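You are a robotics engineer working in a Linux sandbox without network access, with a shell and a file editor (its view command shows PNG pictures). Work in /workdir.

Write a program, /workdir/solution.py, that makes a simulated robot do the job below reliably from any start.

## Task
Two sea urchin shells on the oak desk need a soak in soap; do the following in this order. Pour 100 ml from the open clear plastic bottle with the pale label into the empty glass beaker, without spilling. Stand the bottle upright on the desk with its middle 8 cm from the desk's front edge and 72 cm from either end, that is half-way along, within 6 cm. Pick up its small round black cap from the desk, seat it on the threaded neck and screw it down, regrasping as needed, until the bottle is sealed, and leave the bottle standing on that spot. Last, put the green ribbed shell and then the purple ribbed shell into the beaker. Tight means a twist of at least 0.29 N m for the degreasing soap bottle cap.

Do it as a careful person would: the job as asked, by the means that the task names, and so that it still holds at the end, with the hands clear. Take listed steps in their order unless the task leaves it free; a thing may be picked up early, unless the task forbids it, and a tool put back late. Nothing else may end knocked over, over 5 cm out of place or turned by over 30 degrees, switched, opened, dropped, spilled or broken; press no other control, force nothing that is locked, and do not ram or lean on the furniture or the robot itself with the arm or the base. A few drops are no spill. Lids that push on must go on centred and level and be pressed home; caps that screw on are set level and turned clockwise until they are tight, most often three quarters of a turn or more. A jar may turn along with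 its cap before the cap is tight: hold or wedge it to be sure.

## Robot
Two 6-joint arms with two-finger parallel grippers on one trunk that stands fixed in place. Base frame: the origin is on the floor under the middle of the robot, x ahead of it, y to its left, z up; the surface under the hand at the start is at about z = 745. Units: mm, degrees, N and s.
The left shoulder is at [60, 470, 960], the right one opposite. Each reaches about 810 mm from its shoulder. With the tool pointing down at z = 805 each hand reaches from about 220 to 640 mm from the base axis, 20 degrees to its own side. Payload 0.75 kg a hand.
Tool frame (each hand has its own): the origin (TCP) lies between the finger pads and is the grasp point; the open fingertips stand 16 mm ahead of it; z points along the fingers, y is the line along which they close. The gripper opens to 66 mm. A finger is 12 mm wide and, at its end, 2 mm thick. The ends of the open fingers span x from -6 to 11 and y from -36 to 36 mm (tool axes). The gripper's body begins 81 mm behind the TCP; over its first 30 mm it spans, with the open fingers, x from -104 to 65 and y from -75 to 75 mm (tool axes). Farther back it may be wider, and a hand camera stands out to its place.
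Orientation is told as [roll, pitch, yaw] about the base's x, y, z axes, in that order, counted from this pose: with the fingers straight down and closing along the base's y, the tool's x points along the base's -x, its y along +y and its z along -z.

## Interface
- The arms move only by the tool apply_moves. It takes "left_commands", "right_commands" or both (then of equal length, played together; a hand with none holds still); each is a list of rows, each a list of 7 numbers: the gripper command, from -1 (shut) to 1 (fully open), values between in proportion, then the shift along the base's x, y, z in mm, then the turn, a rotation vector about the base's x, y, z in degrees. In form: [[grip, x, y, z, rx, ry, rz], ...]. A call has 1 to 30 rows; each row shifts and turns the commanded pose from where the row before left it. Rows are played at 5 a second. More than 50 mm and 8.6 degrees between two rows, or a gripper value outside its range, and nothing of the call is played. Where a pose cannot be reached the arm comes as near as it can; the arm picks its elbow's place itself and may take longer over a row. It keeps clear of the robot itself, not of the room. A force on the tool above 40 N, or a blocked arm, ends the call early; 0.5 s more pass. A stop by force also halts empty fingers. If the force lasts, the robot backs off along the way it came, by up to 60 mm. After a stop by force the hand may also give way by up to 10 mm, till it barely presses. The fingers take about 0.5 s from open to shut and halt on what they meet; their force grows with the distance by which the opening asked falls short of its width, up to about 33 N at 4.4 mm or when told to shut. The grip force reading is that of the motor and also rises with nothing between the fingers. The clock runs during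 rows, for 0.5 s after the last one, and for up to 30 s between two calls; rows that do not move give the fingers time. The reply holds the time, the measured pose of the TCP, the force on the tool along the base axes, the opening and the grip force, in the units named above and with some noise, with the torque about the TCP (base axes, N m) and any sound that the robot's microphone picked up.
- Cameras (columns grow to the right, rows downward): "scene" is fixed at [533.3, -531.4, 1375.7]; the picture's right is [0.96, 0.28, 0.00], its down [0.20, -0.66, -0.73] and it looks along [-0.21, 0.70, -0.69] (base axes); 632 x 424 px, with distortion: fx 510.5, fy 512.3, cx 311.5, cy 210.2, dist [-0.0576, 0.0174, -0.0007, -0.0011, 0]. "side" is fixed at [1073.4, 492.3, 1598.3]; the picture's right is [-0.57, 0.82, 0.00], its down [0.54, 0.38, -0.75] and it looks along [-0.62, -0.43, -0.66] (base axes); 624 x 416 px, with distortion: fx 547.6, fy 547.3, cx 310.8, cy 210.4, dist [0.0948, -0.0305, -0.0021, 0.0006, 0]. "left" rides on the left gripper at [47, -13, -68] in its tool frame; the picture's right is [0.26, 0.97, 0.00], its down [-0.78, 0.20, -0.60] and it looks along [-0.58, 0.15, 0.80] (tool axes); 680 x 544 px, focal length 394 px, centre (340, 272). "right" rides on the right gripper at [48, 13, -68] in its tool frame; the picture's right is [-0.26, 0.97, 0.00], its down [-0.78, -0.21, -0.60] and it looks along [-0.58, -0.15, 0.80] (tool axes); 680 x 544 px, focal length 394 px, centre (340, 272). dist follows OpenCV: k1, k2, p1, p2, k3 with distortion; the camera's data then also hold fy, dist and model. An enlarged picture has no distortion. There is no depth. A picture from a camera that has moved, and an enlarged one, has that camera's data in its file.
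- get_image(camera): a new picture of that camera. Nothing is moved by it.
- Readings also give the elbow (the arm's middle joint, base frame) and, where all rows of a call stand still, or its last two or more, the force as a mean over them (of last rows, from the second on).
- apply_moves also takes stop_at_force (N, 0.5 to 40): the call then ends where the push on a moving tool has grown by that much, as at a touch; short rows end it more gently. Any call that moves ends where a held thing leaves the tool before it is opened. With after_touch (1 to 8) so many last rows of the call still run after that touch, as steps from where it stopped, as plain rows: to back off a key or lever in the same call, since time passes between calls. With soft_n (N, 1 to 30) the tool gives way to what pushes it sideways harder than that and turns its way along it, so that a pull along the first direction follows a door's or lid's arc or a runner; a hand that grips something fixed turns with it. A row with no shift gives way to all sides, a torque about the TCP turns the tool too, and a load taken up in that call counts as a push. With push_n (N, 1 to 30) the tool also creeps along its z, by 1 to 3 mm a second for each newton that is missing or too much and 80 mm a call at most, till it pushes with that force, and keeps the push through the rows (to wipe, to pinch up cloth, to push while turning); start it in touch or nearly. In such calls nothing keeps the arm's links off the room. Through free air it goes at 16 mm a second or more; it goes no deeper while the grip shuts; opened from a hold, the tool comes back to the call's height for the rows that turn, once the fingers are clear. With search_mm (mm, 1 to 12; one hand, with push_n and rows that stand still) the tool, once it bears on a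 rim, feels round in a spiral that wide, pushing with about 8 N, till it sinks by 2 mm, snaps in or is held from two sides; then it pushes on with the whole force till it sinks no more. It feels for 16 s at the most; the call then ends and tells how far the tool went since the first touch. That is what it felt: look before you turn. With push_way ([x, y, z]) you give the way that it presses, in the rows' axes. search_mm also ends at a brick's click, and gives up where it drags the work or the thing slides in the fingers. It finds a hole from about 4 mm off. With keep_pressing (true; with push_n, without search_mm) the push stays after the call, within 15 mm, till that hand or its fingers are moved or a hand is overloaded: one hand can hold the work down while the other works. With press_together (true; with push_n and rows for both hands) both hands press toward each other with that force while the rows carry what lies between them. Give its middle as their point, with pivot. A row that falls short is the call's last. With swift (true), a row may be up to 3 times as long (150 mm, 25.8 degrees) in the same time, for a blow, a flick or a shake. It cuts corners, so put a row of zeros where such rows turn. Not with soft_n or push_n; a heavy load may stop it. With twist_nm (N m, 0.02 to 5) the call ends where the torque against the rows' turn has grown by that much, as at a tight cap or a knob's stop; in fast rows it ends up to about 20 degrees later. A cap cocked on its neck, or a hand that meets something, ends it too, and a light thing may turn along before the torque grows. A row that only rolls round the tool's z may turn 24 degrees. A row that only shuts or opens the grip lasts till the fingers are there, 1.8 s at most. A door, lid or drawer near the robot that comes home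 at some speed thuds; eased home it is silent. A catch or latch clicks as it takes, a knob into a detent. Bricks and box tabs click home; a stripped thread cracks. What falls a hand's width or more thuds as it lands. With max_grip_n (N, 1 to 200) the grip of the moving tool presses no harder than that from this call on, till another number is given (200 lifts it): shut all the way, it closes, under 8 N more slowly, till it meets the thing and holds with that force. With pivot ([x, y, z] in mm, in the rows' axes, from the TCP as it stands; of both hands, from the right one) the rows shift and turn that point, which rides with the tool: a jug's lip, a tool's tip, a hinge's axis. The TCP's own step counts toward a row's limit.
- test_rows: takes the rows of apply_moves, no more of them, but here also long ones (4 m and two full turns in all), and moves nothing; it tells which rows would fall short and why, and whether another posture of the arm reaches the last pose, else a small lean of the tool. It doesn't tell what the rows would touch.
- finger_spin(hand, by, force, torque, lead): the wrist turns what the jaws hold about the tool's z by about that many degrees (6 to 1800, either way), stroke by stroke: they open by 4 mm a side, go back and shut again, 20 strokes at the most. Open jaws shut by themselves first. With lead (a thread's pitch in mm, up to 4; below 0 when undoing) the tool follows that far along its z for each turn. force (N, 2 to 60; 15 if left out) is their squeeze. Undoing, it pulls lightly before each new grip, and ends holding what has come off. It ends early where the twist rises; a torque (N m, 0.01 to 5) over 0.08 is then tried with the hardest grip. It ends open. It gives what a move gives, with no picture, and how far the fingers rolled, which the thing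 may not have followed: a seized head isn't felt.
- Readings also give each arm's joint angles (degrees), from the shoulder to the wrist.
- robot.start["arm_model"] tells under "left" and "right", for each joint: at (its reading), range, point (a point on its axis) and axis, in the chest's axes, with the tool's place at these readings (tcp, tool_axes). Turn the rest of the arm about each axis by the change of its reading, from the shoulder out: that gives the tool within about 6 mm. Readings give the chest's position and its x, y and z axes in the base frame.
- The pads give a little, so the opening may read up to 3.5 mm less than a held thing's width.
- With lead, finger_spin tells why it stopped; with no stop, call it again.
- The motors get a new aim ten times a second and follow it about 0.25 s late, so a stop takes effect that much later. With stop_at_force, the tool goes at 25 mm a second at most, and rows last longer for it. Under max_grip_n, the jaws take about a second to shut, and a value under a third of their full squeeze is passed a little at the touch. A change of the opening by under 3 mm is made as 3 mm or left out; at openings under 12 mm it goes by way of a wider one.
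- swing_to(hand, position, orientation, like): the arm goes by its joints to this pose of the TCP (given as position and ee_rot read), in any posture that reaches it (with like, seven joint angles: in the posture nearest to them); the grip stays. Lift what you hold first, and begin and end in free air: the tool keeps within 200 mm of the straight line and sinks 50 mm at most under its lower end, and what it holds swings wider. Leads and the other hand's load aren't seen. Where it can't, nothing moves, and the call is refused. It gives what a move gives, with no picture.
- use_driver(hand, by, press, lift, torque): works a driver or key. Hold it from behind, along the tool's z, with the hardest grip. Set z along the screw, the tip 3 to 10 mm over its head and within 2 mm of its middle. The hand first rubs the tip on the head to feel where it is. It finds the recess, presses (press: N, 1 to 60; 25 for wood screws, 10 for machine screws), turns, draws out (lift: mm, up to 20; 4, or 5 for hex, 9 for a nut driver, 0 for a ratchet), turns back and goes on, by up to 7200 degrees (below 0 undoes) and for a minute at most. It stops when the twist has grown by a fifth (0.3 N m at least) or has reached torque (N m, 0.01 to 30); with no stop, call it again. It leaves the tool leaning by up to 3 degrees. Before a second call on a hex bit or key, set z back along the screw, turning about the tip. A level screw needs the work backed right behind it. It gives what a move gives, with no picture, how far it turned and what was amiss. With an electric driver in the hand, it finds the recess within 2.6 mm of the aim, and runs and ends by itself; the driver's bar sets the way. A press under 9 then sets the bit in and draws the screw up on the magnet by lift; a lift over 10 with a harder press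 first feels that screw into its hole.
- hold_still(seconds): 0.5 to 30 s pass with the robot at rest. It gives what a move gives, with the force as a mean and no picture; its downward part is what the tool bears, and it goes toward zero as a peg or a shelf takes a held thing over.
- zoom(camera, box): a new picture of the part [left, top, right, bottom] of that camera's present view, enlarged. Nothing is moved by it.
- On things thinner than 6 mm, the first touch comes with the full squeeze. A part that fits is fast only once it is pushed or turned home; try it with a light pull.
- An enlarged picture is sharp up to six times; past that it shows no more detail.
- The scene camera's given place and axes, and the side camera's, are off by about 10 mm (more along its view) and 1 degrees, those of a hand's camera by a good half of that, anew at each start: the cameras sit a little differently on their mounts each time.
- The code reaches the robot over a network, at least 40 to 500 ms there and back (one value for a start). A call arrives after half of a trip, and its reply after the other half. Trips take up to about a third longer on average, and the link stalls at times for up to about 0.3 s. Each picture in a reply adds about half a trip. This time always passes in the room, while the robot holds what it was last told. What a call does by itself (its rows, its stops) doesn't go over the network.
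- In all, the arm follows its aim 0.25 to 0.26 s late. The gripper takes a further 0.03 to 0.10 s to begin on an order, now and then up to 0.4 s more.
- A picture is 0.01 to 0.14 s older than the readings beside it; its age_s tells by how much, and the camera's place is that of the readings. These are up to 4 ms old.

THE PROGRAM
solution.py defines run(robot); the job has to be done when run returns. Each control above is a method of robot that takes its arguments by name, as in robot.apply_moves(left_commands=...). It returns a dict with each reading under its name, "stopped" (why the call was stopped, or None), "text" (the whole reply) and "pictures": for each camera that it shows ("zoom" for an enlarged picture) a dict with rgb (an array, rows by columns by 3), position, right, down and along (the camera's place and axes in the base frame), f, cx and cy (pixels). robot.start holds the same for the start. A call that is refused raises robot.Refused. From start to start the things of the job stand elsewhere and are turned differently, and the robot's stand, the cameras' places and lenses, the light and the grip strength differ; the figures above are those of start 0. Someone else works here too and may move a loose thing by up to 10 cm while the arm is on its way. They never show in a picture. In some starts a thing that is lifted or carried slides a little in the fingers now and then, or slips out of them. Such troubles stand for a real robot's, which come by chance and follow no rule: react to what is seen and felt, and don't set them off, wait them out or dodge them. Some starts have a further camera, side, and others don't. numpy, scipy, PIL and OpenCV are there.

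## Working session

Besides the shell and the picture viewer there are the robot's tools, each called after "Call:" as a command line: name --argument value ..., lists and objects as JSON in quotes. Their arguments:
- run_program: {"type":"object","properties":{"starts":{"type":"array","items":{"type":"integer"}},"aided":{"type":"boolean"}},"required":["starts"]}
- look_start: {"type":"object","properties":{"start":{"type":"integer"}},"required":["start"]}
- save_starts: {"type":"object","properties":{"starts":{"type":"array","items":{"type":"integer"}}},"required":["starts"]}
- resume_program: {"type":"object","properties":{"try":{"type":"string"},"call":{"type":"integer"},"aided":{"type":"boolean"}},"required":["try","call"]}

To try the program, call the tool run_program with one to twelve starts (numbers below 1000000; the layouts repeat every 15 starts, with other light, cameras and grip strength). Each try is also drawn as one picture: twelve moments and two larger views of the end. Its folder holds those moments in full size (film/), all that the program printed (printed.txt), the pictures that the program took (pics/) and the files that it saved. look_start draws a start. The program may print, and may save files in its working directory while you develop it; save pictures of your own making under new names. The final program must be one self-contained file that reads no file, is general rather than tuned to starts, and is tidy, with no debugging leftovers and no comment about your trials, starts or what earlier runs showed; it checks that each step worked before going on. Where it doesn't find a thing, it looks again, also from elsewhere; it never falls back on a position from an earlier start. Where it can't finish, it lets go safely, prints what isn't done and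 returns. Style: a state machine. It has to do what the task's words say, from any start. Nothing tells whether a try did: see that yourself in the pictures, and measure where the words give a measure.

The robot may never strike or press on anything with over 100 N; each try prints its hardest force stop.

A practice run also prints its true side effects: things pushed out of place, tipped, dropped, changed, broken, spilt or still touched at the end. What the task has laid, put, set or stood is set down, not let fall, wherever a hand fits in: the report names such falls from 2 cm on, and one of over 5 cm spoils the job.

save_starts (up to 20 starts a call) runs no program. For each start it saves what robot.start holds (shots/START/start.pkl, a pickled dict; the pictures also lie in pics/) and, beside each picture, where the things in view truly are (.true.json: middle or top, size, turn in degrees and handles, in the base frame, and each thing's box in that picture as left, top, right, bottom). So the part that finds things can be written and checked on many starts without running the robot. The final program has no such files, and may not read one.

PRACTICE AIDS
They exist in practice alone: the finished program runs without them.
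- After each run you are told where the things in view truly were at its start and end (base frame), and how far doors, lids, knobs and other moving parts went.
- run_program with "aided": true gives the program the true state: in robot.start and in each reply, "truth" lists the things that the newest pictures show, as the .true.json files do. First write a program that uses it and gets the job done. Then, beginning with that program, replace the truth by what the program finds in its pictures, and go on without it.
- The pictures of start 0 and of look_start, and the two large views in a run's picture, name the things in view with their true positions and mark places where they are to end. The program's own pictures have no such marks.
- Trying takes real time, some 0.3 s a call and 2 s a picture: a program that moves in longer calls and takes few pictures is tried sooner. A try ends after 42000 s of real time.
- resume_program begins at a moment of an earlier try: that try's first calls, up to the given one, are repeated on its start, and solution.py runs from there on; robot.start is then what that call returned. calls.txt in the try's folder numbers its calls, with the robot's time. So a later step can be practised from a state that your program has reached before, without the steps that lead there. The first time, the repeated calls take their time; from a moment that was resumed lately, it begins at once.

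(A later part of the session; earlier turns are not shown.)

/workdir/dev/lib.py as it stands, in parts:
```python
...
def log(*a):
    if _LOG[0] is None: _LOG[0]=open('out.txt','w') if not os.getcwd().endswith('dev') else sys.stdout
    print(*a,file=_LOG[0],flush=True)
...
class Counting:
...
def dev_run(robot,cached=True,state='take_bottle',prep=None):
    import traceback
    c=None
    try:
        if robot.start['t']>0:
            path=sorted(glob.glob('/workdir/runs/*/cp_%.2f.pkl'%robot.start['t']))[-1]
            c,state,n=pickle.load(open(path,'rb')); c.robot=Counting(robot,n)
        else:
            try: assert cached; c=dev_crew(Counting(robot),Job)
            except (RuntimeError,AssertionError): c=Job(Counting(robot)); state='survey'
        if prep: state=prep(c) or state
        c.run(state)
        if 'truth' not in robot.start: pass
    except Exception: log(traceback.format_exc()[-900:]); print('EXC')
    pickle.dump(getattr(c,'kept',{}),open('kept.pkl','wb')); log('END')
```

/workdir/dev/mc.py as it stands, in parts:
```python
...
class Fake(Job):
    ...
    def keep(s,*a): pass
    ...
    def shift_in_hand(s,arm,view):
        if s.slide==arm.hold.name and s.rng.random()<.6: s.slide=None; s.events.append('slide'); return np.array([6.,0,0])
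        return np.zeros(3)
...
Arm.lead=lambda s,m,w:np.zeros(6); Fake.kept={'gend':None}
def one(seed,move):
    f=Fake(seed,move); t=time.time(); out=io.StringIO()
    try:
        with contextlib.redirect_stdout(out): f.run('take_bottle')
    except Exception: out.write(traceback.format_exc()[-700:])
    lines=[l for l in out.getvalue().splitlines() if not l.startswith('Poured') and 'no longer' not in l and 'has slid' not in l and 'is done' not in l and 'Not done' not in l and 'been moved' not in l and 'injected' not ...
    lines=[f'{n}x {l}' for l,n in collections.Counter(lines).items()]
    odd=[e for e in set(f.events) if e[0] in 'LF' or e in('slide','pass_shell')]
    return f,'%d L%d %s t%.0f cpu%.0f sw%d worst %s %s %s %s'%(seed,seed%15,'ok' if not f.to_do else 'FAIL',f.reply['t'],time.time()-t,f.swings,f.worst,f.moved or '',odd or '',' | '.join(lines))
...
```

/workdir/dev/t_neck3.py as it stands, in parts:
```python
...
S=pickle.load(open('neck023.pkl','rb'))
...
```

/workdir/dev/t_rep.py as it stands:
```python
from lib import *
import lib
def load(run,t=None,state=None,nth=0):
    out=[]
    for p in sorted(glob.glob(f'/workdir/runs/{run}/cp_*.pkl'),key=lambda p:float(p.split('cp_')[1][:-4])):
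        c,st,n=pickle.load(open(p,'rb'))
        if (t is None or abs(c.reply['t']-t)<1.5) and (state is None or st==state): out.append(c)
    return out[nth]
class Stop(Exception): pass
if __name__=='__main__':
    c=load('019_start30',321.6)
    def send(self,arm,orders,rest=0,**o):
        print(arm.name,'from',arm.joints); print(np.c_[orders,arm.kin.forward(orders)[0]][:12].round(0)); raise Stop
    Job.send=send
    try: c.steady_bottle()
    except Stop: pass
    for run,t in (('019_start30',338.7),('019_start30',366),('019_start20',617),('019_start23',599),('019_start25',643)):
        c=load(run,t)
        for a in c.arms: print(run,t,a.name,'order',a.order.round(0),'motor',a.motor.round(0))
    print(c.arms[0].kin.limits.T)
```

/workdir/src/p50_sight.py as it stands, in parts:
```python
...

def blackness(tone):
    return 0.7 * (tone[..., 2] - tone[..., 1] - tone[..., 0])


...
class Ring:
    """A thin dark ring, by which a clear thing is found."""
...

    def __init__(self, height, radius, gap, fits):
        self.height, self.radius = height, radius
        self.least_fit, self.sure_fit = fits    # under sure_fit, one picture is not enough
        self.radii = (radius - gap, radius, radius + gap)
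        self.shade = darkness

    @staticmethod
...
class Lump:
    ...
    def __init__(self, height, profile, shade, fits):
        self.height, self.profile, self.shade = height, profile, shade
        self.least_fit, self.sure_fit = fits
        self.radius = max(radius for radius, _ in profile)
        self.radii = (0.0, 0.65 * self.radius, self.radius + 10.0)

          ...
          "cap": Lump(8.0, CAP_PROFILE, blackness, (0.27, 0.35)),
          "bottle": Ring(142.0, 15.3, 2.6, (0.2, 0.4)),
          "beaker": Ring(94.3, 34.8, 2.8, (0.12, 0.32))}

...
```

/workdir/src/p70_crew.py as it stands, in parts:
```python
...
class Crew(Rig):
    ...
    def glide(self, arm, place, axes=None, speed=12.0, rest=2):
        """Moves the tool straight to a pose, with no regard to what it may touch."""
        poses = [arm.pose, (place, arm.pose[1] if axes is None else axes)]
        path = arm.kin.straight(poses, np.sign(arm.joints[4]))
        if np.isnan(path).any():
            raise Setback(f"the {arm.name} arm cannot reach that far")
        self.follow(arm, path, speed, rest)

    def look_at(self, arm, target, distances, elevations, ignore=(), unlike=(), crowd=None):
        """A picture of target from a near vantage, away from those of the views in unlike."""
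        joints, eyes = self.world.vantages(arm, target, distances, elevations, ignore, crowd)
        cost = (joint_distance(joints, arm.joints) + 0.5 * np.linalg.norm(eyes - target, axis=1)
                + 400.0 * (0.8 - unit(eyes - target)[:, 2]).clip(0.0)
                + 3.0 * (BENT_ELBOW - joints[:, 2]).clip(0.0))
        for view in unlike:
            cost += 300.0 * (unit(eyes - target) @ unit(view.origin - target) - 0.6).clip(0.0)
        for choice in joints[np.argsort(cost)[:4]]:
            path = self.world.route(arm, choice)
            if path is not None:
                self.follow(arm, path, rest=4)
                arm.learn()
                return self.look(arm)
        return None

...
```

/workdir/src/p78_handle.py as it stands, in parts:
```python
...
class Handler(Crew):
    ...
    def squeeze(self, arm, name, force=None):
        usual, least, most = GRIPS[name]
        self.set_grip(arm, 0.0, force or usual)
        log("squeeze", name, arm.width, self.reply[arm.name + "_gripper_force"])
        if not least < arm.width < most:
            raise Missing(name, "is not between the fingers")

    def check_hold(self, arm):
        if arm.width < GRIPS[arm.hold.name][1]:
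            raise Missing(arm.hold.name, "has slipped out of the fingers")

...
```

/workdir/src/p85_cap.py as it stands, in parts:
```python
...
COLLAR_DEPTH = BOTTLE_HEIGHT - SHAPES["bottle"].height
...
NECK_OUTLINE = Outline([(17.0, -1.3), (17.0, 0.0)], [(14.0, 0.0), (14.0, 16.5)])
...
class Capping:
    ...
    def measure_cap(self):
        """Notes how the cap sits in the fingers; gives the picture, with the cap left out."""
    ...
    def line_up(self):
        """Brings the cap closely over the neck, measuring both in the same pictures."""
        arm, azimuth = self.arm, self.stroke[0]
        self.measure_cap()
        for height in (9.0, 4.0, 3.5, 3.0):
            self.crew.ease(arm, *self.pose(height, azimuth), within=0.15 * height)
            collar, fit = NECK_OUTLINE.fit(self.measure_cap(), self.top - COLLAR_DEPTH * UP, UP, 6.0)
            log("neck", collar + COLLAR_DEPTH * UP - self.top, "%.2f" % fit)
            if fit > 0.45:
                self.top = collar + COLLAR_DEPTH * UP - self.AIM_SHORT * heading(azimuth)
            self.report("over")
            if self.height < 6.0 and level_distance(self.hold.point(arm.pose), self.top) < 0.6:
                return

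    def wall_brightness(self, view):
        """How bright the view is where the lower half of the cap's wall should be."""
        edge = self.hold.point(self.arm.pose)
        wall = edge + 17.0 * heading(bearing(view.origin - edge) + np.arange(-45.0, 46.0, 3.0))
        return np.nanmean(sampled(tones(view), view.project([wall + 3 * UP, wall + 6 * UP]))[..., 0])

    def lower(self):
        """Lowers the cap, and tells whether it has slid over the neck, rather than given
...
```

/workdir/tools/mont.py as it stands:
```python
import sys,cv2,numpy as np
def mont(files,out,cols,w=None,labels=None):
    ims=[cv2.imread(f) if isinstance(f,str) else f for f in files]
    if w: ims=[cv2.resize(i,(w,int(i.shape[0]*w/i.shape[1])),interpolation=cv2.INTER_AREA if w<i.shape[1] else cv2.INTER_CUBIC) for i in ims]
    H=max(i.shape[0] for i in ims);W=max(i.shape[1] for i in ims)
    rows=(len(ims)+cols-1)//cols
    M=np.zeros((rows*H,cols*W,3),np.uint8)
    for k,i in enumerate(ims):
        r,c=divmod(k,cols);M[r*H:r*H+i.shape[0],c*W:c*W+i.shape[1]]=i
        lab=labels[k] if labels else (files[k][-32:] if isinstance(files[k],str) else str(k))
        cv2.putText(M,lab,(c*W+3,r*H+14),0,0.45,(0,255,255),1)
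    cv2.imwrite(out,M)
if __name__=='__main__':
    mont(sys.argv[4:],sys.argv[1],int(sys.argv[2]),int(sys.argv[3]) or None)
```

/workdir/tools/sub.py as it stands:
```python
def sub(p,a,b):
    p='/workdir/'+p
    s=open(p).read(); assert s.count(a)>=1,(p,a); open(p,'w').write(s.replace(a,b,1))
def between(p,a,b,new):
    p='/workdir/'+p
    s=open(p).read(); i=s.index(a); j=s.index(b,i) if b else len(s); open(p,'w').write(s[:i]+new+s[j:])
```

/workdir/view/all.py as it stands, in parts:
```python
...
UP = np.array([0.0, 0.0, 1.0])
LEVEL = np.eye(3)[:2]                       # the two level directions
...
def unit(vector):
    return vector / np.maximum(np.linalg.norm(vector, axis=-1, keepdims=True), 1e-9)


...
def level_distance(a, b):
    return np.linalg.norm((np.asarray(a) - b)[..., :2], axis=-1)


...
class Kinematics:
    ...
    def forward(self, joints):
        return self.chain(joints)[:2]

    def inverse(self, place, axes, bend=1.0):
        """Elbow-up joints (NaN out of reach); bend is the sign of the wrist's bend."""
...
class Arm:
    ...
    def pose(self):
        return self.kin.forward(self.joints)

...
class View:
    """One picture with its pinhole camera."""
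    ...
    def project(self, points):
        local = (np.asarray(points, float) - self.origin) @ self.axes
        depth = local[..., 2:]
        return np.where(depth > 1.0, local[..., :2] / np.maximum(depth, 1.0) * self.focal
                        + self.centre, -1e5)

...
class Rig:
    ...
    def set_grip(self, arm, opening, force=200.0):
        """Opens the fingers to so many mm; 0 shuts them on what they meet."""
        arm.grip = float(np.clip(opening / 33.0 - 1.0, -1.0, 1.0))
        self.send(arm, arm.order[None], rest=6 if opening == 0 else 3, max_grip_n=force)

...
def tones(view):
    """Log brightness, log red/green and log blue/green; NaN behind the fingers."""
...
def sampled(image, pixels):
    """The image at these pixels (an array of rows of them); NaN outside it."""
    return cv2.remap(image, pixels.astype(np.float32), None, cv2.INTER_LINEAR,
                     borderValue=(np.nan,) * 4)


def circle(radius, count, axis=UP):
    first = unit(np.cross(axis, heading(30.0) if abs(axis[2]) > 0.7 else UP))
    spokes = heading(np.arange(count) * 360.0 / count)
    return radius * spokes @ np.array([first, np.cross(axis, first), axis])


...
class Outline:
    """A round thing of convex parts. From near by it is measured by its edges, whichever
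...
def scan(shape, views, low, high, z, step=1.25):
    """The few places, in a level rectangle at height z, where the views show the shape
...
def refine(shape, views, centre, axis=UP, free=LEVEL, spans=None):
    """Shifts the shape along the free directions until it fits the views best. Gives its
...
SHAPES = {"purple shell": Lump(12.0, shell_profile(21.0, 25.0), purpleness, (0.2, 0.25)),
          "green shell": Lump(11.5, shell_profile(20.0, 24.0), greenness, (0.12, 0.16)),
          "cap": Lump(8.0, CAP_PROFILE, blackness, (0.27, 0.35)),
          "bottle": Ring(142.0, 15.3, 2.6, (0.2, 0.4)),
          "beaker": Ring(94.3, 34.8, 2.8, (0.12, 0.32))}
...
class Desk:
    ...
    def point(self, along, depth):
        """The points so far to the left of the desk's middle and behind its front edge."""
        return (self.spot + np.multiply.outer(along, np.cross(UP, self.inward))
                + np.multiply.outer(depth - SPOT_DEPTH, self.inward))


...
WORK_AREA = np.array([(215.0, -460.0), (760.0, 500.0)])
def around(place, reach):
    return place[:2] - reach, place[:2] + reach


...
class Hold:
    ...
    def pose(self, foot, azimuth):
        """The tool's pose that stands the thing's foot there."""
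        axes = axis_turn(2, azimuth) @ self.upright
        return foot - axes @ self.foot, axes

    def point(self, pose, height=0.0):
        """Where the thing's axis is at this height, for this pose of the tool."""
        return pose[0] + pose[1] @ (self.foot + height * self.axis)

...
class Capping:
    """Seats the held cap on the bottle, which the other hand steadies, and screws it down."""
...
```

```bash
cd /workdir && p=runs/023_start49/pics; python tools/mont.py view/m.png 3 540 $p/098_right.png $p/100_right.png $p/105_right.png $p/134_right.png $p/137_right.png $p/061_left.png; grep -B3 -A3 'spot beaker' runs/021_start43/out.txt | cut -c1-100 | sed -n 1,60p; grep 'spot beaker 20' runs/023_start54/out.txt runs/021_start39/out.txt runs/021_start36/out.txt
```

```text
spot green shell 20 [435.95 -18.55 755.05] 1.23 0.26 10.0
spot cap 20 [337.23 269.8  752.2 ] 2.21 0.54 5.0
spot bottle 20 [390.55 168.   886.15] 0.51 0.49 8.0
spot beaker 20 [508.35 182.   837.95] 0.20 0.25 9.6
edge [0.81 0.53] 43.95958181543958
desk 750.0 [334.24 156.2  743.65] True
## take_bottle call 49 t 120
spot beaker 1 [509.3  181.6  837.95] 0.19 0.40 1.0
spot bottle 1 [392.   168.   886.15] 0.20 0.43 1.0
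confirm bottle 1 [-1.48 -1.51  0.63] 0.71 1.0
confirm bottle 2 [-1.4 -0.9  0.4] 0.54 2.0
--
## aim_bottle call 74 t 168
spot bottle 1 [555.33 269.07 919.77] 0.14 0.44 1.0
watcher sees bottle [-1.6 -1.   0. ]
spot beaker 1 [505.05 180.8  837.95] 0.16 0.27 1.0
spot beaker 1 [569.2  159.3  837.95] 0.12 0.20 0.7
ASTRAY [ 53.42  40.77  64.07  26.42  16.72 119.6 ] [ 53.62  44.05  64.5   28.2   16.41 117.8 ] t_wid
right_gripper_force: 0.1
right_joint angles: [53.6, 44.1, 0.0, 64.5, 28.2, 16.4, 117.8]
--
## aim_bottle call 91 t 203
spot bottle 1 [554.42 269.42 919.98] 0.15 0.46 1.0
watcher sees bottle [-1.65 -0.9   0.  ]
spot beaker 1 [541.6  146.4  837.95] 0.14 0.16 1.0
spot beaker 1 [505.25 181.   837.95] 0.13 0.25 1.0
spot beaker 1 [571.8   90.55 837.95] 0.12 0.24 0.5
spot beaker 1 [570.95  63.05 837.95] 0.12 0.30 0.5
spot beaker 1 [505.3  180.4  837.95] 0.11 0.27 1.0
spot beaker 1 [583.25 144.2  837.95] 0.11 0.30 0.6
spot beaker 2 [505.25 180.5  837.95] 0.16 0.26 2.0
spot beaker 2 [562.75  51.2  837.95] 0.12 0.26 1.1
spot beaker 2 [566.5  172.65 837.95] 0.12 0.17 1.7
watcher sees [-4.05 -1.1   0.  ]
confirm beaker 1 [0.3 0.4 0. ] 0.46 1.0
## pour call 109 t 233
--
## free_bottle call 272 t 485
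## take_shell call 285 t 516
shell way green shell left 3.4427215252451124 [-0.28  0.   -0.96] None
spot beaker 1 [548.35 130.05 837.95] 0.14 0.22 1.0
spot beaker 1 [548.25 105.85 837.95] 0.12 0.27 0.8
spot beaker 1 [547.8  247.65 837.95] 0.12 0.34 0.5
spot beaker 1 [509.2  180.65 837.95] 0.22 0.47 1.0
spot green shell 1 [436.42 -18.35 755.05] 0.73 0.22 1.0
confirm green shell 1 [-0.25 -0.61  0.28] 0.21 1.0
confirm green shell 2 [-0.28 -0.2   0.3 ] 0.21 2.0
--
SETBACK in take_shell: the left arm did not follow its orders
## take_shell call 311 t 570
shell way green shell left 3.46684292611854 [-0.28  0.   -0.96] None
spot beaker 1 [548.15 135.55 837.95] 0.13 0.22 1.0
spot beaker 1 [547.75 110.65 837.95] 0.11 0.23 0.9
spot beaker 1 [566.6  166.35 837.95] 0.10 0.11 1.0
spot beaker 1 [509.1  180.55 837.95] 0.23 0.47 1.0
spot green shell 1 [436.75 -18.45 755.35] 0.74 0.23 1.0
confirm green shell 1 [-0.7  -0.55 -0.22] 0.21 1.0
confirm green shell 2 [-0.65 -0.3  -0.2 ] 0.22 2.0
--
afloat green shell 0.5
runs/023_start54/out.txt:spot beaker 20 [589.1  237.5  841.35] 0.14 0.12 8.1
runs/021_start39/out.txt:spot beaker 20 [589.7 237.6 841. ] 0.13 0.12 7.1
runs/021_start36/out.txt:spot beaker 20 [ 596.25 -111.5   839.1 ] 0.10 0.14 7.5
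```

View /workdir/view/m.png

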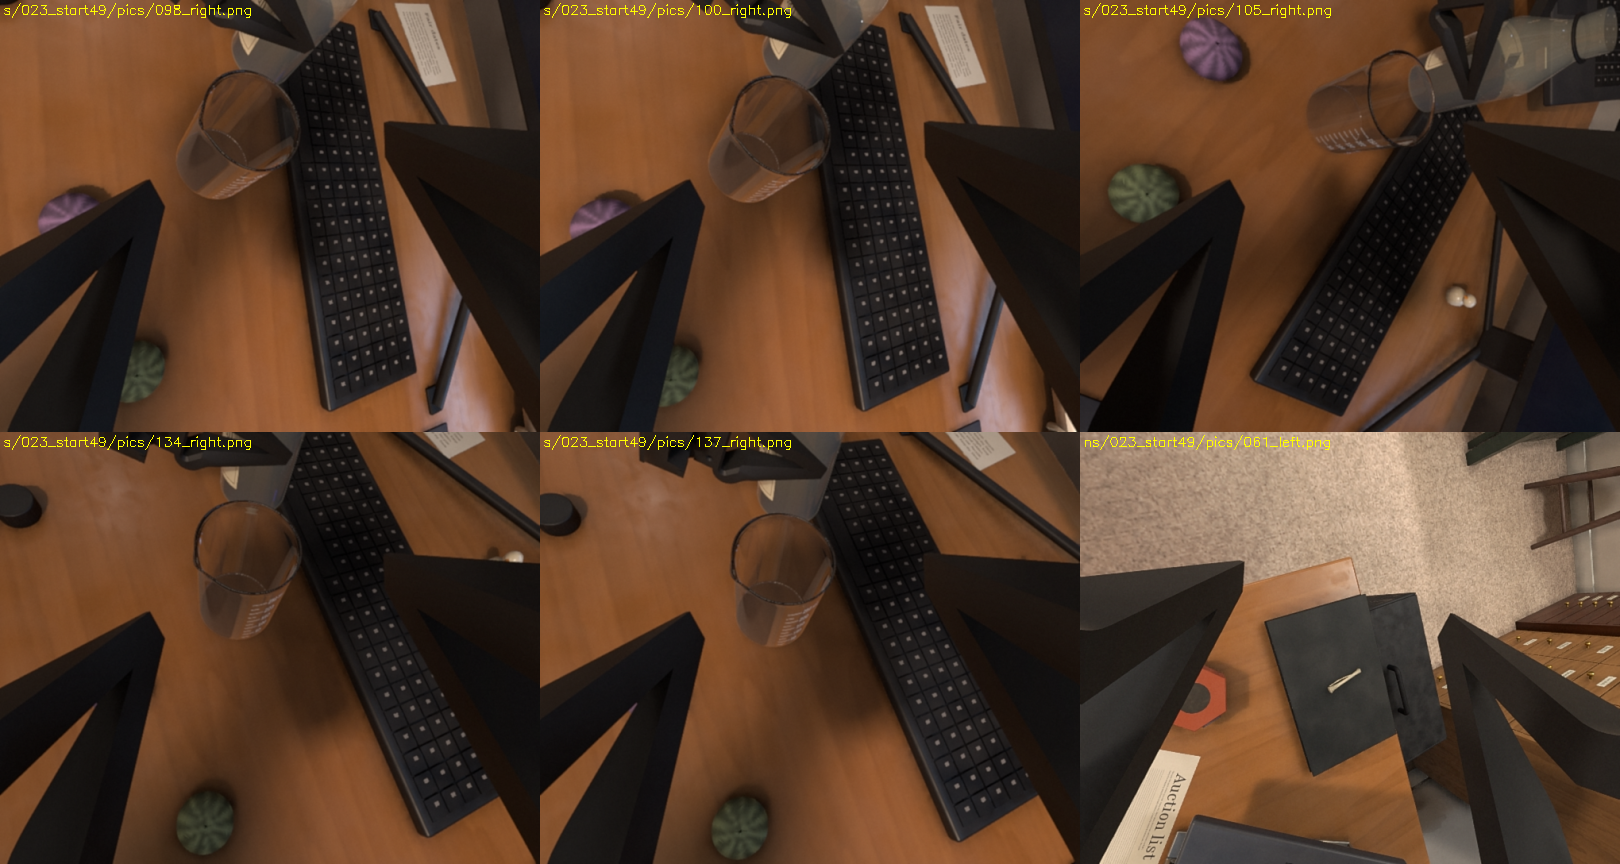

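```bash
cd /workdir/dev && cat ../runs/023_start49/pics/098_right.json | tr -d ' \n' | cut -c1-600; cat > pics.py <<'EOF'
"""views of a run's hand pictures, posed with that run's calibration"""
from lib import *
from t_rep import load
import json
def views(run,zoom=False):
    c=load(run,state='take_bottle'); arms={a.name:a for a in c.arms}; out=[]; mounts={}
    st=pickle.load(open('/workdir/shots/0/start.pkl','rb')); c0=load(run,state='survey')
    for f in sorted(glob.glob(f'/workdir/runs/{run}/pics/*.json')):
        n,cam=os.path.basename(f)[:-5].split('_')[:2]
        if cam not in arms: continue
        j=json.load(open(f)); arm=copy.copy(arms[cam]); j['rgb']=cv2.imread(f[:-5]+'.png')[...,::-1]
        A=np.column_stack([j['right'],j['down'],j['along']])
        if cam not in mounts:
            a0=[a for a in c0.arms if a.name==cam][0]; mounts[cam]=a0.kin.forward(a0.motor)[1].T@A; continue
        tool=Rotation.from_matrix(A@mounts[cam].T).as_matrix(); place=np.array(j['position'])-tool@arm.read_camera
        cand=[]
        for bend in (1.,-1.):
            q=arm.kin.inverse(place,tool,bend)
            if np.all((q>arm.kin.limits[:,0]-1)&(q<arm.kin.limits[:,1]+1)):
                arm.motor,arm.width=q,66.; v=View(j,arm); v.arm=arms[cam]; v.n=int(n)
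                cand.append((refine(SHAPES['beaker'],[v],c.world.places['beaker']+94.3*UP)[1]-.002*abs(q[3]),v))
        if cand: v=max(cand,key=lambda k:k[0])[1]; v.tones=None; out.append(v)
    return c,out
if __name__=='__main__':
    for s in range(45,57):
        c,V=views(f'023_start{s}'); keep=[]
        for k,v in enumerate(V):
            p=c.world.places['beaker']+94.3*UP; px=v.project(p)
            if k<20 or (80<px[0]<600 and 60<px[1]<300 and 150<np.linalg.norm(p-v.origin)<480 and unit(v.origin-p)[2]>.6 and refine(SHAPES['beaker'],[v],p)[2]>.9): keep.append(v)
            v.tones=None
        print(s,len(V),len(keep)); pickle.dump((c.world,keep),open(f'/workdir/dev/cache2/{s}.pkl','wb'))
EOF
mkdir -p cache2; python pics.py
```

```text
{"position":[441.1,44.9,1028.7],"right":[0.8816,-0.1936,0.4304],"down":[-0.111,-0.9715,-0.2097],"along":[0.4587,0.1371,-0.878],"f":394.5,"cx":340.0,"cy":272.0,"age_s":0.037}
45 70 27
46 62 26
47 59 26
48 54 25
49 72 36
50 60 26
51 65 30
52 60 27
53 60 27
54 62 28
55 59 26
56 65 26
```

```bash
cd /workdir/dev && cat > t_bk.py <<'EOF'
from lib import *
import lib
def soft(k,red): return lambda t: -np.log(np.exp(t[...,0]+red*t[...,1])+k)
def make(k,red,coh,sc,lo=-0.03):
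    sh=copy.copy(SHAPES['beaker']); sh.shade=soft(k,red)
    def contrast(inner,on,outer):
        c=np.tanh((on-np.maximum(inner,outer)).clip(lo*sc/.3)/sc)
        if coh and c.shape[-1]==48 and c.shape[0] in(81,729): c=np.minimum(c,np.roll(c,1,-1))
        return c
    sh.contrast=contrast; return sh
VAR={'now':make(0,0,0,.3),'soft':make(80,.5,0,.17),'lin':make(300,.5,0,.075),'coh':make(0,0,1,.3),'softcoh':make(80,.5,1,.17),'softlo':make(80,.5,0,.17,-.09)}
def ev(sh,V,p,area,free):
    T=refine(sh,V,p,free=free)[1]; F=0; hit=False
    for rough,sc in scan(sh,V,*area,p[2]):
        if level_distance(rough,p)<12: hit=True
    # falses: scan with the true ring blanked
    old=[v.tones for v in V]
    for v in V:
        v.tones=v.tones.copy(); px=v.project(p+circle(44,24))
        if px.min()>-2000: cv2.fillConvexPoly(v.tones,px.astype(np.int32),(np.nan,)*3)
    for rough,sc in scan(sh,V,*area,p[2]):
        c,f,seen=refine(sh,V,rough,free=free)
        if seen>.7*min(len(V),2): F=max(F,f)
    for v,o in zip(V,old): v.tones=o
    return T,F,hit
def job(s):
    w,V=pickle.load(open(f'cache2/{s}.pkl','rb')); p=w.places['beaker']+94.3*UP; R={}
    for v in V: tones(v)
    for n,sh in VAR.items():
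        R[n]=([ev(sh,V[:20],p,WORK_AREA,np.eye(3))],[ev(sh,[v],p,around(p,130),LEVEL) for v in V[20:]],[ev(sh,[a,b],p,around(p,130),LEVEL) for a,b in zip(V[20:],V[21:]) if a.arm is b.arm])
    return R
if __name__=='__main__':
    from multiprocessing import Pool
    with Pool(2) as P: RR=P.map(job,range(45,57))
    for n in VAR:
        for k,what in enumerate(('survey','single','pair')):
            a=np.array(sum([R[n][k] for R in RR],[]))
            print('%-8s %-7s'%(n,what),'true',np.percentile(a[:,0],[0,5,20,50]),'false',np.percentile(a[:,1],[50,95,100]),'scan miss %d/%d'%((a[:,2]==0).sum(),len(a)))
EOF
time OMP_NUM_THREADS=1 python t_bk.py
```

```text
now      survey  true [0.12 0.16 0.23 0.27] false [0.03 0.06 0.07] scan miss 0/12
now      single  true [0.18 0.2  0.28 0.38] false [0.12 0.23 0.29] scan miss 4/90
now      pair    true [0.2  0.22 0.27 0.36] false [0.09 0.17 0.21] scan miss 3/53
soft     survey  true [0.11 0.14 0.22 0.26] false [0.01 0.04 0.05] scan miss 0/12
soft     single  true [0.12 0.2  0.26 0.37] false [0.05 0.17 0.2 ] scan miss 0/90
soft     pair    true [0.2  0.21 0.26 0.33] false [0.   0.07 0.09] scan miss 0/53
lin      survey  true [0.1  0.14 0.21 0.26] false [0.01 0.04 0.06] scan miss 0/12
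lin      single  true [0.12 0.2  0.25 0.36] false [0.04 0.14 0.18] scan miss 0/90
lin      pair    true [0.19 0.2  0.25 0.33] false [0.   0.06 0.08] scan miss 0/53
coh      survey  true [0.06 0.1  0.17 0.2 ] false [0. 0. 0.] scan miss 0/12
coh      single  true [0.1  0.14 0.21 0.3 ] false [0.03 0.09 0.18] scan miss 4/90
coh      pair    true [0.13 0.15 0.2  0.27] false [0.   0.04 0.06] scan miss 3/53
softcoh  survey  true [0.05 0.09 0.16 0.19] false [0. 0. 0.] scan miss 0/12
softcoh  single  true [0.1  0.14 0.2  0.3 ] false [0.   0.06 0.17] scan miss 0/90
softcoh  pair    true [0.13 0.15 0.2  0.27] false [0. 0. 0.] scan miss 0/53
softlo   survey  true [0.02 0.06 0.13 0.19] false [0.   0.02 0.03] scan miss 3/12
softlo   single  true [0.01 0.15 0.2  0.31] false [0.   0.07 0.18] scan miss 10/90
softlo   pair    true [0.02 0.13 0.21 0.27] false [0.   0.   0.04] scan miss 8/53
real	1m55.348s
user	3m40.167s
sys	0m5.569s
```

```bash
cd /workdir && cat > /tmp/e.py <<'EOF'
from sub import *
sub('src/p50_sight.py','''def blackness(tone):''','''def dimness(tone):
    """Lack of red light; differences among dark tones count for little."""
    return -2.5 * np.log(np.exp(tone[..., 0] + 0.5 * tone[..., 1]) + 150.0)


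def blackness(tone):''')
sub('src/p50_sight.py','''    def __init__(self, height, radius, gap, fits):
        self.height, self.radius = height, radius
''','''    def __init__(self, height, radius, gap, shade, fits):
        self.height, self.radius, self.shade = height, radius, shade
''')
sub('src/p50_sight.py','''        self.shade = darkness
''','')
sub('src/p50_sight.py','Ring(142.0, 15.3, 2.6, (0.2, 0.4))','Ring(142.0, 15.3, 2.6, darkness, (0.2, 0.4))')
sub('src/p50_sight.py','Ring(94.3, 34.8, 2.8, (0.12, 0.32))','Ring(94.3, 34.8, 2.8, dimness, (0.1, 0.25))')
sub('src/p70_crew.py','''            cost += 300.0 * (unit(eyes - target) @ unit(view.origin - target) - 0.6).clip(0.0)''','''            likeness = unit(eyes - target) @ unit(view.origin - target)
            cost += np.interp(likeness, (0.6, 0.95, 1.0), (0.0, 100.0, 400.0))''')
sub('src/p78_handle.py','''        self.set_grip(arm, 0.0, force or usual)
        log("squeeze", name, arm.width, self.reply[arm.name + "_gripper_force"])
''','''        self.set_grip(arm, 0.0, force or usual)
        log("squeeze", name, arm.width, self.reply[arm.name + "_gripper_force"])
        if arm.width > most and name != "bottle":       # the fingertips may drag on the desk
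            self.set_grip(arm, FULL_OPENING)
            self.glide(arm, arm.pose[0] + 2.5 * UP, speed=3.0)
            self.set_grip(arm, 0.0, force or usual)
            log("squeeze again", name, arm.width)
''')
EOF
PYTHONPATH=tools python /tmp/e.py; for s in $(seq 45 56); do echo -n "$s: "; grep '^first gush\|^tip\|^end read' runs/023_start$s/out.txt | sed 's/0, //g' | cut -c1-70| tr '\n' '|'; echo; done; grep -h '^touched\|less planned' runs/023_start*/out.txt | grep planned | awk '{gsub(/[\[\]]/," "); printf "%s/%s ", $5,$7}'; echo;  grep -h '^squeeze .* shell' runs/023_start*/out.txt | awk '{printf "%s/%s ", $4,$5}'; grep STOP runs/023_start*/out.txt; grep SOUND runs/023_start*/out.txt | cut -c1-40,120-260
```

```text
45: first gush 90.0 [39, 55, 56]|tip 90.0 7.5 93.1 3 [83, 94, 89, 90]|tip 93.3 7.5 91.3 1 [90]|tip 93.3 8.2 91.3 1 [1098, 98]|end read 97.63200000000009|
46: first gush 91.0 [54, 66, 63, 62]|tip 91.0 7.5 93.4 3 [94, 101, 98, 99]|end read 99.66600000000008|
47: first gush 91.0 [75, 92, 62, 62]|tip 91.0 7.5 93.4 3 [92, 99, 101, 98, 98]|end read 98.98800000000008|
48: first gush 90.0 [52, 66, 66]|tip 90.0 7.5 88.0 1 [83, 81, 81]|tip 91.4 7.5 89.4 1 [94, 92, 92]|tip 92.5 7.5 90.5 1 [105, 102, 102]|end read 103.0560000000001|
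49: first gush 90.0 [37, 52, 51]|tip 90.0 7.5 93.5 3 [87, 94, 92, 92]|tip 93.9 7.5 91.9 1 [105, 106]|end read 104.41200000000009|
50: first gush 89.0 [35, 41, 44, 41, 41]|tip 89.0 7.5 93.5 3 [69, 82, 81]|tip 92.8 7.5 90.8 1 [81]|tip 92.8 8.2 90.8 1 [81]|tip 92.8 8.9 90.8 1 [92, 89, 89]|tip 93.6 8.9 91.6 1 [102, 102]|end read 100.34400000000011|
51: first gush 90.0 [25, 46, 48, 47]|tip 90.0 7.5 93.9 3 [83, 93, 89, 89]|tip 94.0 7.5 92.0 1 [101, 99, 99]|end read 99.66600000000008|
52: first gush 90.0 [348, 54, 54]|tip 90.0 7.5 93.2 3 [81, 89, 87, 87]|tip 93.2 7.5 91.2 1 [98, 98]|end read 96.95400000000011|
53: first gush 89.0 [41, 52, 52]|tip 89.0 7.5 92.5 3 [887, 85, 85]|tip 92.2 7.5 90.2 1 [85]|tip 92.2 8.2 90.2 1 [95, 92, 93]|tip 92.9 8.2 90.9 1 [104, 102, 102]|end read 104.41200000000009|
54: first gush 89.0 [37, 46, 46]|tip 89.0 7.5 93.0 3 [72, 85, 85]|tip 92.7 7.5 90.7 1 [85]|tip 92.7 8.2 90.7 1 [85]|tip 92.7 8.9 90.7 1 [96, 98]|end read 94.9200000000001|
55: first gush 89.0 [38, 46, 46]|tip 89.0 7.5 93.0 3 [74, 81, 81]|tip 92.4 7.5 90.4 1 [82]|tip 92.4 8.2 90.4 1 [82]|tip 92.4 8.9 90.4 1 [93, 91, 91]|tip 93.3 8.9 91.3 1 [104, 102, 102]|end read 102.3780000000001|
56: first gush 89.0 [31, 43, 43]|tip 89.0 7.5 93.3 3 [77, 89, 87, 87]|tip 93.2 7.5 91.2 1 [87]|tip 93.2 8.2 91.2 1 [87]|tip 93.2 8.9 91.2 1 [98, 96, 96]|end read 96.2760000000001|
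3.06/-0.65 2.34/0.92 -0.93/-1.64 0.87/-0.54 1.92/-0.1 -1.51/-3.54 -0.29/-0.91 1.3/-0.34 1.59/0.23 1.69/0.13 -1.55/0.1 1.27/0.37 0.75/0.07 0.85/-0.52 1.22/0.17 1.64/-0.33 1.11/0.65 1.09/-0.79 1.17/0.09 0.78/-0.53 -2.34/-3.6 1.47/0.02 0.97/0.28 -3.7/-2.68 -0.41/0.31 -1.69/0.13 4.59/-0.09 2.13/0.18 1.68/-0.16 0.07/0.54 0.1/-0.96 0.61/-2.22 -0.79/0.81 0.74/0.68 3.01/-0.03 2.36/-0.32 0.95/-0.85 0.68/-0.7 3.27/-0.31 1.48/-0.43 2.32/-0.43 0.4/-1.16 2.09/-0.19 2.19/-0.41 1.12/-1.45 -1.09/1.66 1.63/1.59 -2.6/-0.73 1.88/-0.19 
38.1/6.3 58.3/4.8 38.4/6.9 41.9/7.7 40.3/3.6 39.6/7.0 40.4/4.2 40.2/3.5 39.5/8.0 38.8/5.4 40.7/4.9 37.7/4.6 41.5/5.3 40.0/6.3 40.6/5.1 39.1/7.0 41.8/7.5 37.6/3.4 40.3/3.7 38.3/7.1 41.6/6.9 38.6/8.2 41.2/6.8 39.5/8.2 40.8/6.6 
```

```bash
cd /workdir && cat > /tmp/e.py <<'EOF'
from sub import *
sub('dev/mc.py','''def one(seed,move):''','''def _cih(view,pose,hold): return hold.point(pose,8.)+pose[1]@CUR[0].shift_in_hand(CUR[0].carrier,view)*1.5,0
lib.cap_in_hand=_cih; Outline.hide=lambda *a:None; Outline.fit=lambda s,v,c,a,r:(c,.8); CUR=[None]
Capping.wall_brightness=lambda s,v: 1.0*(s.height<0 and s.crew.rng.random()<float(os.environ.get('MISS',0)))
def one(seed,move):''')
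sub('dev/mc.py','''f=Fake(seed,move); t=''','''f=CUR[0]=Fake(seed,move); t=''')
EOF
PYTHONPATH=tools python /tmp/e.py; python tools/build.py | grep -v 'left?'; cd dev; time MISS=0.75 OMP_NUM_THREADS=1 timeout 570 python mc.py 200 245 0.4 | cut -c1-400
```

```text
long 1865 101 collar, fit = NECK_OUTLINE.fit(self.measure_cap(), self.top 
long 1875 101 return np.nanmean(sampled(tones(view), view.project([wall + 
2316 lines
201 L6 ok t383 cpu7 sw5 worst (10.5, 'pour') ('beaker', [-25.0, 22.0]) ['slide'] 1x Setback in seat_cap: the cap does not slide over the neck
203 L8 ok t329 cpu11 sw15 worst (10.5, 'pour')   1x Setback in seat_cap: the cap does not slide over the neck
206 L11 ok t319 cpu10 sw5 worst (7.8, 'aim_bottle')   1x Setback in seat_cap: the cap does not slide over the neck
207 L12 FAIL t442 cpu7 sw5 worst (10.5, 'pour')   5x Setback in seat_cap: the cap does not slide over the neck
213 L3 ok t301 cpu7 sw6 worst (7.8, 'aim_bottle') ('cap', [-35.0, -48.0])  1x Setback in seat_cap: the cap does not slide over the neck
214 L4 ok t284 cpu12 sw6 worst (10.5, 'pour')   1x Setback in seat_cap: the cap does not slide over the neck
217 L7 ok t293 cpu7 sw6 worst (10.5, 'pour')   1x Setback in seat_cap: the cap does not slide over the neck
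219 L9 ok t340 cpu10 sw6 worst (10.5, 'pour') ('beaker', [-41.0, -53.0])  1x Setback in seat_cap: the cap does not slide over the neck
224 L14 ok t359 cpu9 sw6 worst (10.5, 'pour')   2x Setback in seat_cap: the cap does not slide over the neck
225 L0 ok t465 cpu13 sw15 worst (10.5, 'pour')  ['pass_shell'] 2x Setback in seat_cap: the cap does not slide over the neck
232 L7 ok t292 cpu7 sw6 worst (10.5, 'pour')   1x Setback in seat_cap: the cap does not slide over the neck
233 L8 ok t463 cpu14 sw6 worst (10.5, 'pour')   4x Setback in seat_cap: the cap does not slide over the neck
234 L9 ok t342 cpu10 sw13 worst (3.5, 'aim_bottle') ('beaker', [-2.0, 61.0])  1x Setback in seat_cap: the cap does not slide over the neck
237 L12 ok t330 cpu8 sw6 worst (10.5, 'pour')   1x Setback in seat_cap: the cap does not slide over the neck
238 L13 ok t343 cpu13 sw6 worst (-2.1, 'aim_bottle') ('beaker', [12.0, 70.0])  1x Setback in seat_cap: the cap does not slide over the neck
1 fail of 45
real	3m47.782s
user	7m21.327s
sys	0m2.196s
```

```bash
cd /workdir && cat > /tmp/e.py <<'EOF'
from sub import *
sub('src/p85_cap.py','''            collar, fit = NECK_OUTLINE.fit(self.measure_cap(), self.top - COLLAR_DEPTH * UP, UP, 6.0)''','''            view = self.measure_cap()
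            collar, fit = NECK_OUTLINE.fit(view, self.top - COLLAR_DEPTH * UP, UP, 6.0)''')
sub('src/p85_cap.py','''        return np.nanmean(sampled(tones(view), view.project([wall + 3 * UP, wall + 6 * UP]))[..., 0])''','''        pixels = view.project([wall + 3.0 * UP, wall + 6.0 * UP])
        return np.nanmean(sampled(tones(view), pixels)[..., 0])''')
sub('dev/lib.py','''    pickle.dump(getattr(c,'kept',{}),open('kept.pkl','wb')); log('END')''','''    K={k:v for k,v in getattr(c,'kept',{}).items() if not (k[0]=='g' and k[1:].isdigit())}
    for v in K.values():
        if hasattr(v,'tones'): v.tones=None
    pickle.dump(K,open('kept.pkl','wb')); log('END')''')
EOF
PYTHONPATH=tools python /tmp/e.py; python tools/build.py | grep -v 'left?'; cd dev; cat > t_neck8.py <<'EOF'
from t_neck3 import *
# dry run of the new capping code on stored pictures
for s in (46,56):
    c=load(f'023_start{s}',state='seat_cap'); v=S[s]['over']; arm=c.carrier; arm.motor=v.motor
    c.robot=Counting(None); c.tr=lambda *a:''
    def look(a): v.tones=None; return v
    c.look=look; c.ease=c.glide=c.feel_down=lambda *a,**k:None
    cp=Capping(c,arm,c.cap_way.stroke); cp.line_up(); print(cp.lower(), cp.hold.axis, cp.as_taken.axis)
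EOF
python t_neck8.py; cat ../solution.py
```

```text
2318 lines
cap in hand [-1.12 -0.04  0.28] 0
cap in hand [0. 0. 0.] 0
neck [ 1.8  -0.66  0.6 ] 0.77
over t 355 [-0.54 -0.72  3.93] az -52 w 32.8 None 
cap in hand [0. 0. 0.] 0
neck [ 0.31 -0.42 -0.05] 0.77
over t 355 [-0.54 -0.7   3.98] az -52 w 32.8 None 
cap in hand [0. 0. 0.] 0
neck [ 0.29 -0.42  0.06] 0.77
over t 355 [-0.52 -0.67  3.92] az -52 w 32.8 None 
cap in hand [0. 0. 0.] 0
neck [ 0.34 -0.43 -0.15] 0.77
over t 355 [-0.55 -0.63  4.06] az -52 w 32.8 None 
first t 355 [-0.55 -0.63  4.06] az -52 w 32.8 None 
searched t 355 [-0.55 -0.63  4.06] az -52 w 32.8 None 
cap down [-0.6  -0.62  4.06] 0 wall 3.37 3.37
False [-0.14  0.   -0.99] [-0.14  0.   -0.99]
cap in hand [-0.65  0.65 -0.53] 5
cap in hand [-0.01 -0.07  0.01] 0
neck [1.81 0.69 1.12] 0.67
over t 382 [ 0.2  -0.38  5.53] az -30 w 32.6 None 
first t 382 [ 0.2  -0.38  5.53] az -30 w 32.6 None 
searched t 382 [ 0.2  -0.38  5.53] az -30 w 32.6 None 
cap down [ 0.76 -0.64  5.51] 0 wall 3.23 3.23
False [-0.68  0.   -0.73] [-0.62  0.   -0.79]
import sys; sys.path.insert(0,'/workdir/dev')
import lib
def run(robot): lib.dev_run(robot,cached=False)
```

```bash
cd /workdir && cat solution.py && ls src && wc -l src/*.py && python tools/build.py view/built.py | tail -20
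```

```text
import sys; sys.path.insert(0,'/workdir/dev')
import lib
def run(robot): lib.dev_run(robot,cached=False)
p00_head.py
p10_geom.py
p20_arm.py
p30_calib.py
p40_rig.py
p50_sight.py
p60_world.py
p70_crew.py
p75_hold.py
p78_handle.py
p80_pour.py
p85_cap.py
p88_shell.py
p90_job.py
    25 src/p00_head.py
   163 src/p10_geom.py
   176 src/p20_arm.py
   108 src/p30_calib.py
   129 src/p40_rig.py
   266 src/p50_sight.py
   201 src/p60_world.py
   182 src/p70_crew.py
   137 src/p75_hold.py
   134 src/p78_handle.py
   244 src/p80_pour.py
   227 src/p85_cap.py
    83 src/p88_shell.py
   289 src/p90_job.py
  2364 total
left? 6 Units are mm, degrees, N and ml; places are in the robot's base frame.
left? 109 same way round on both arms; all methods also take stacks of them."""
left? 505 can read as a force that stops it; then it goes on from there, a few times at most."""
left? 2053 raises a Setback; then the hands recover and the state is tried again."""
2318 lines
```

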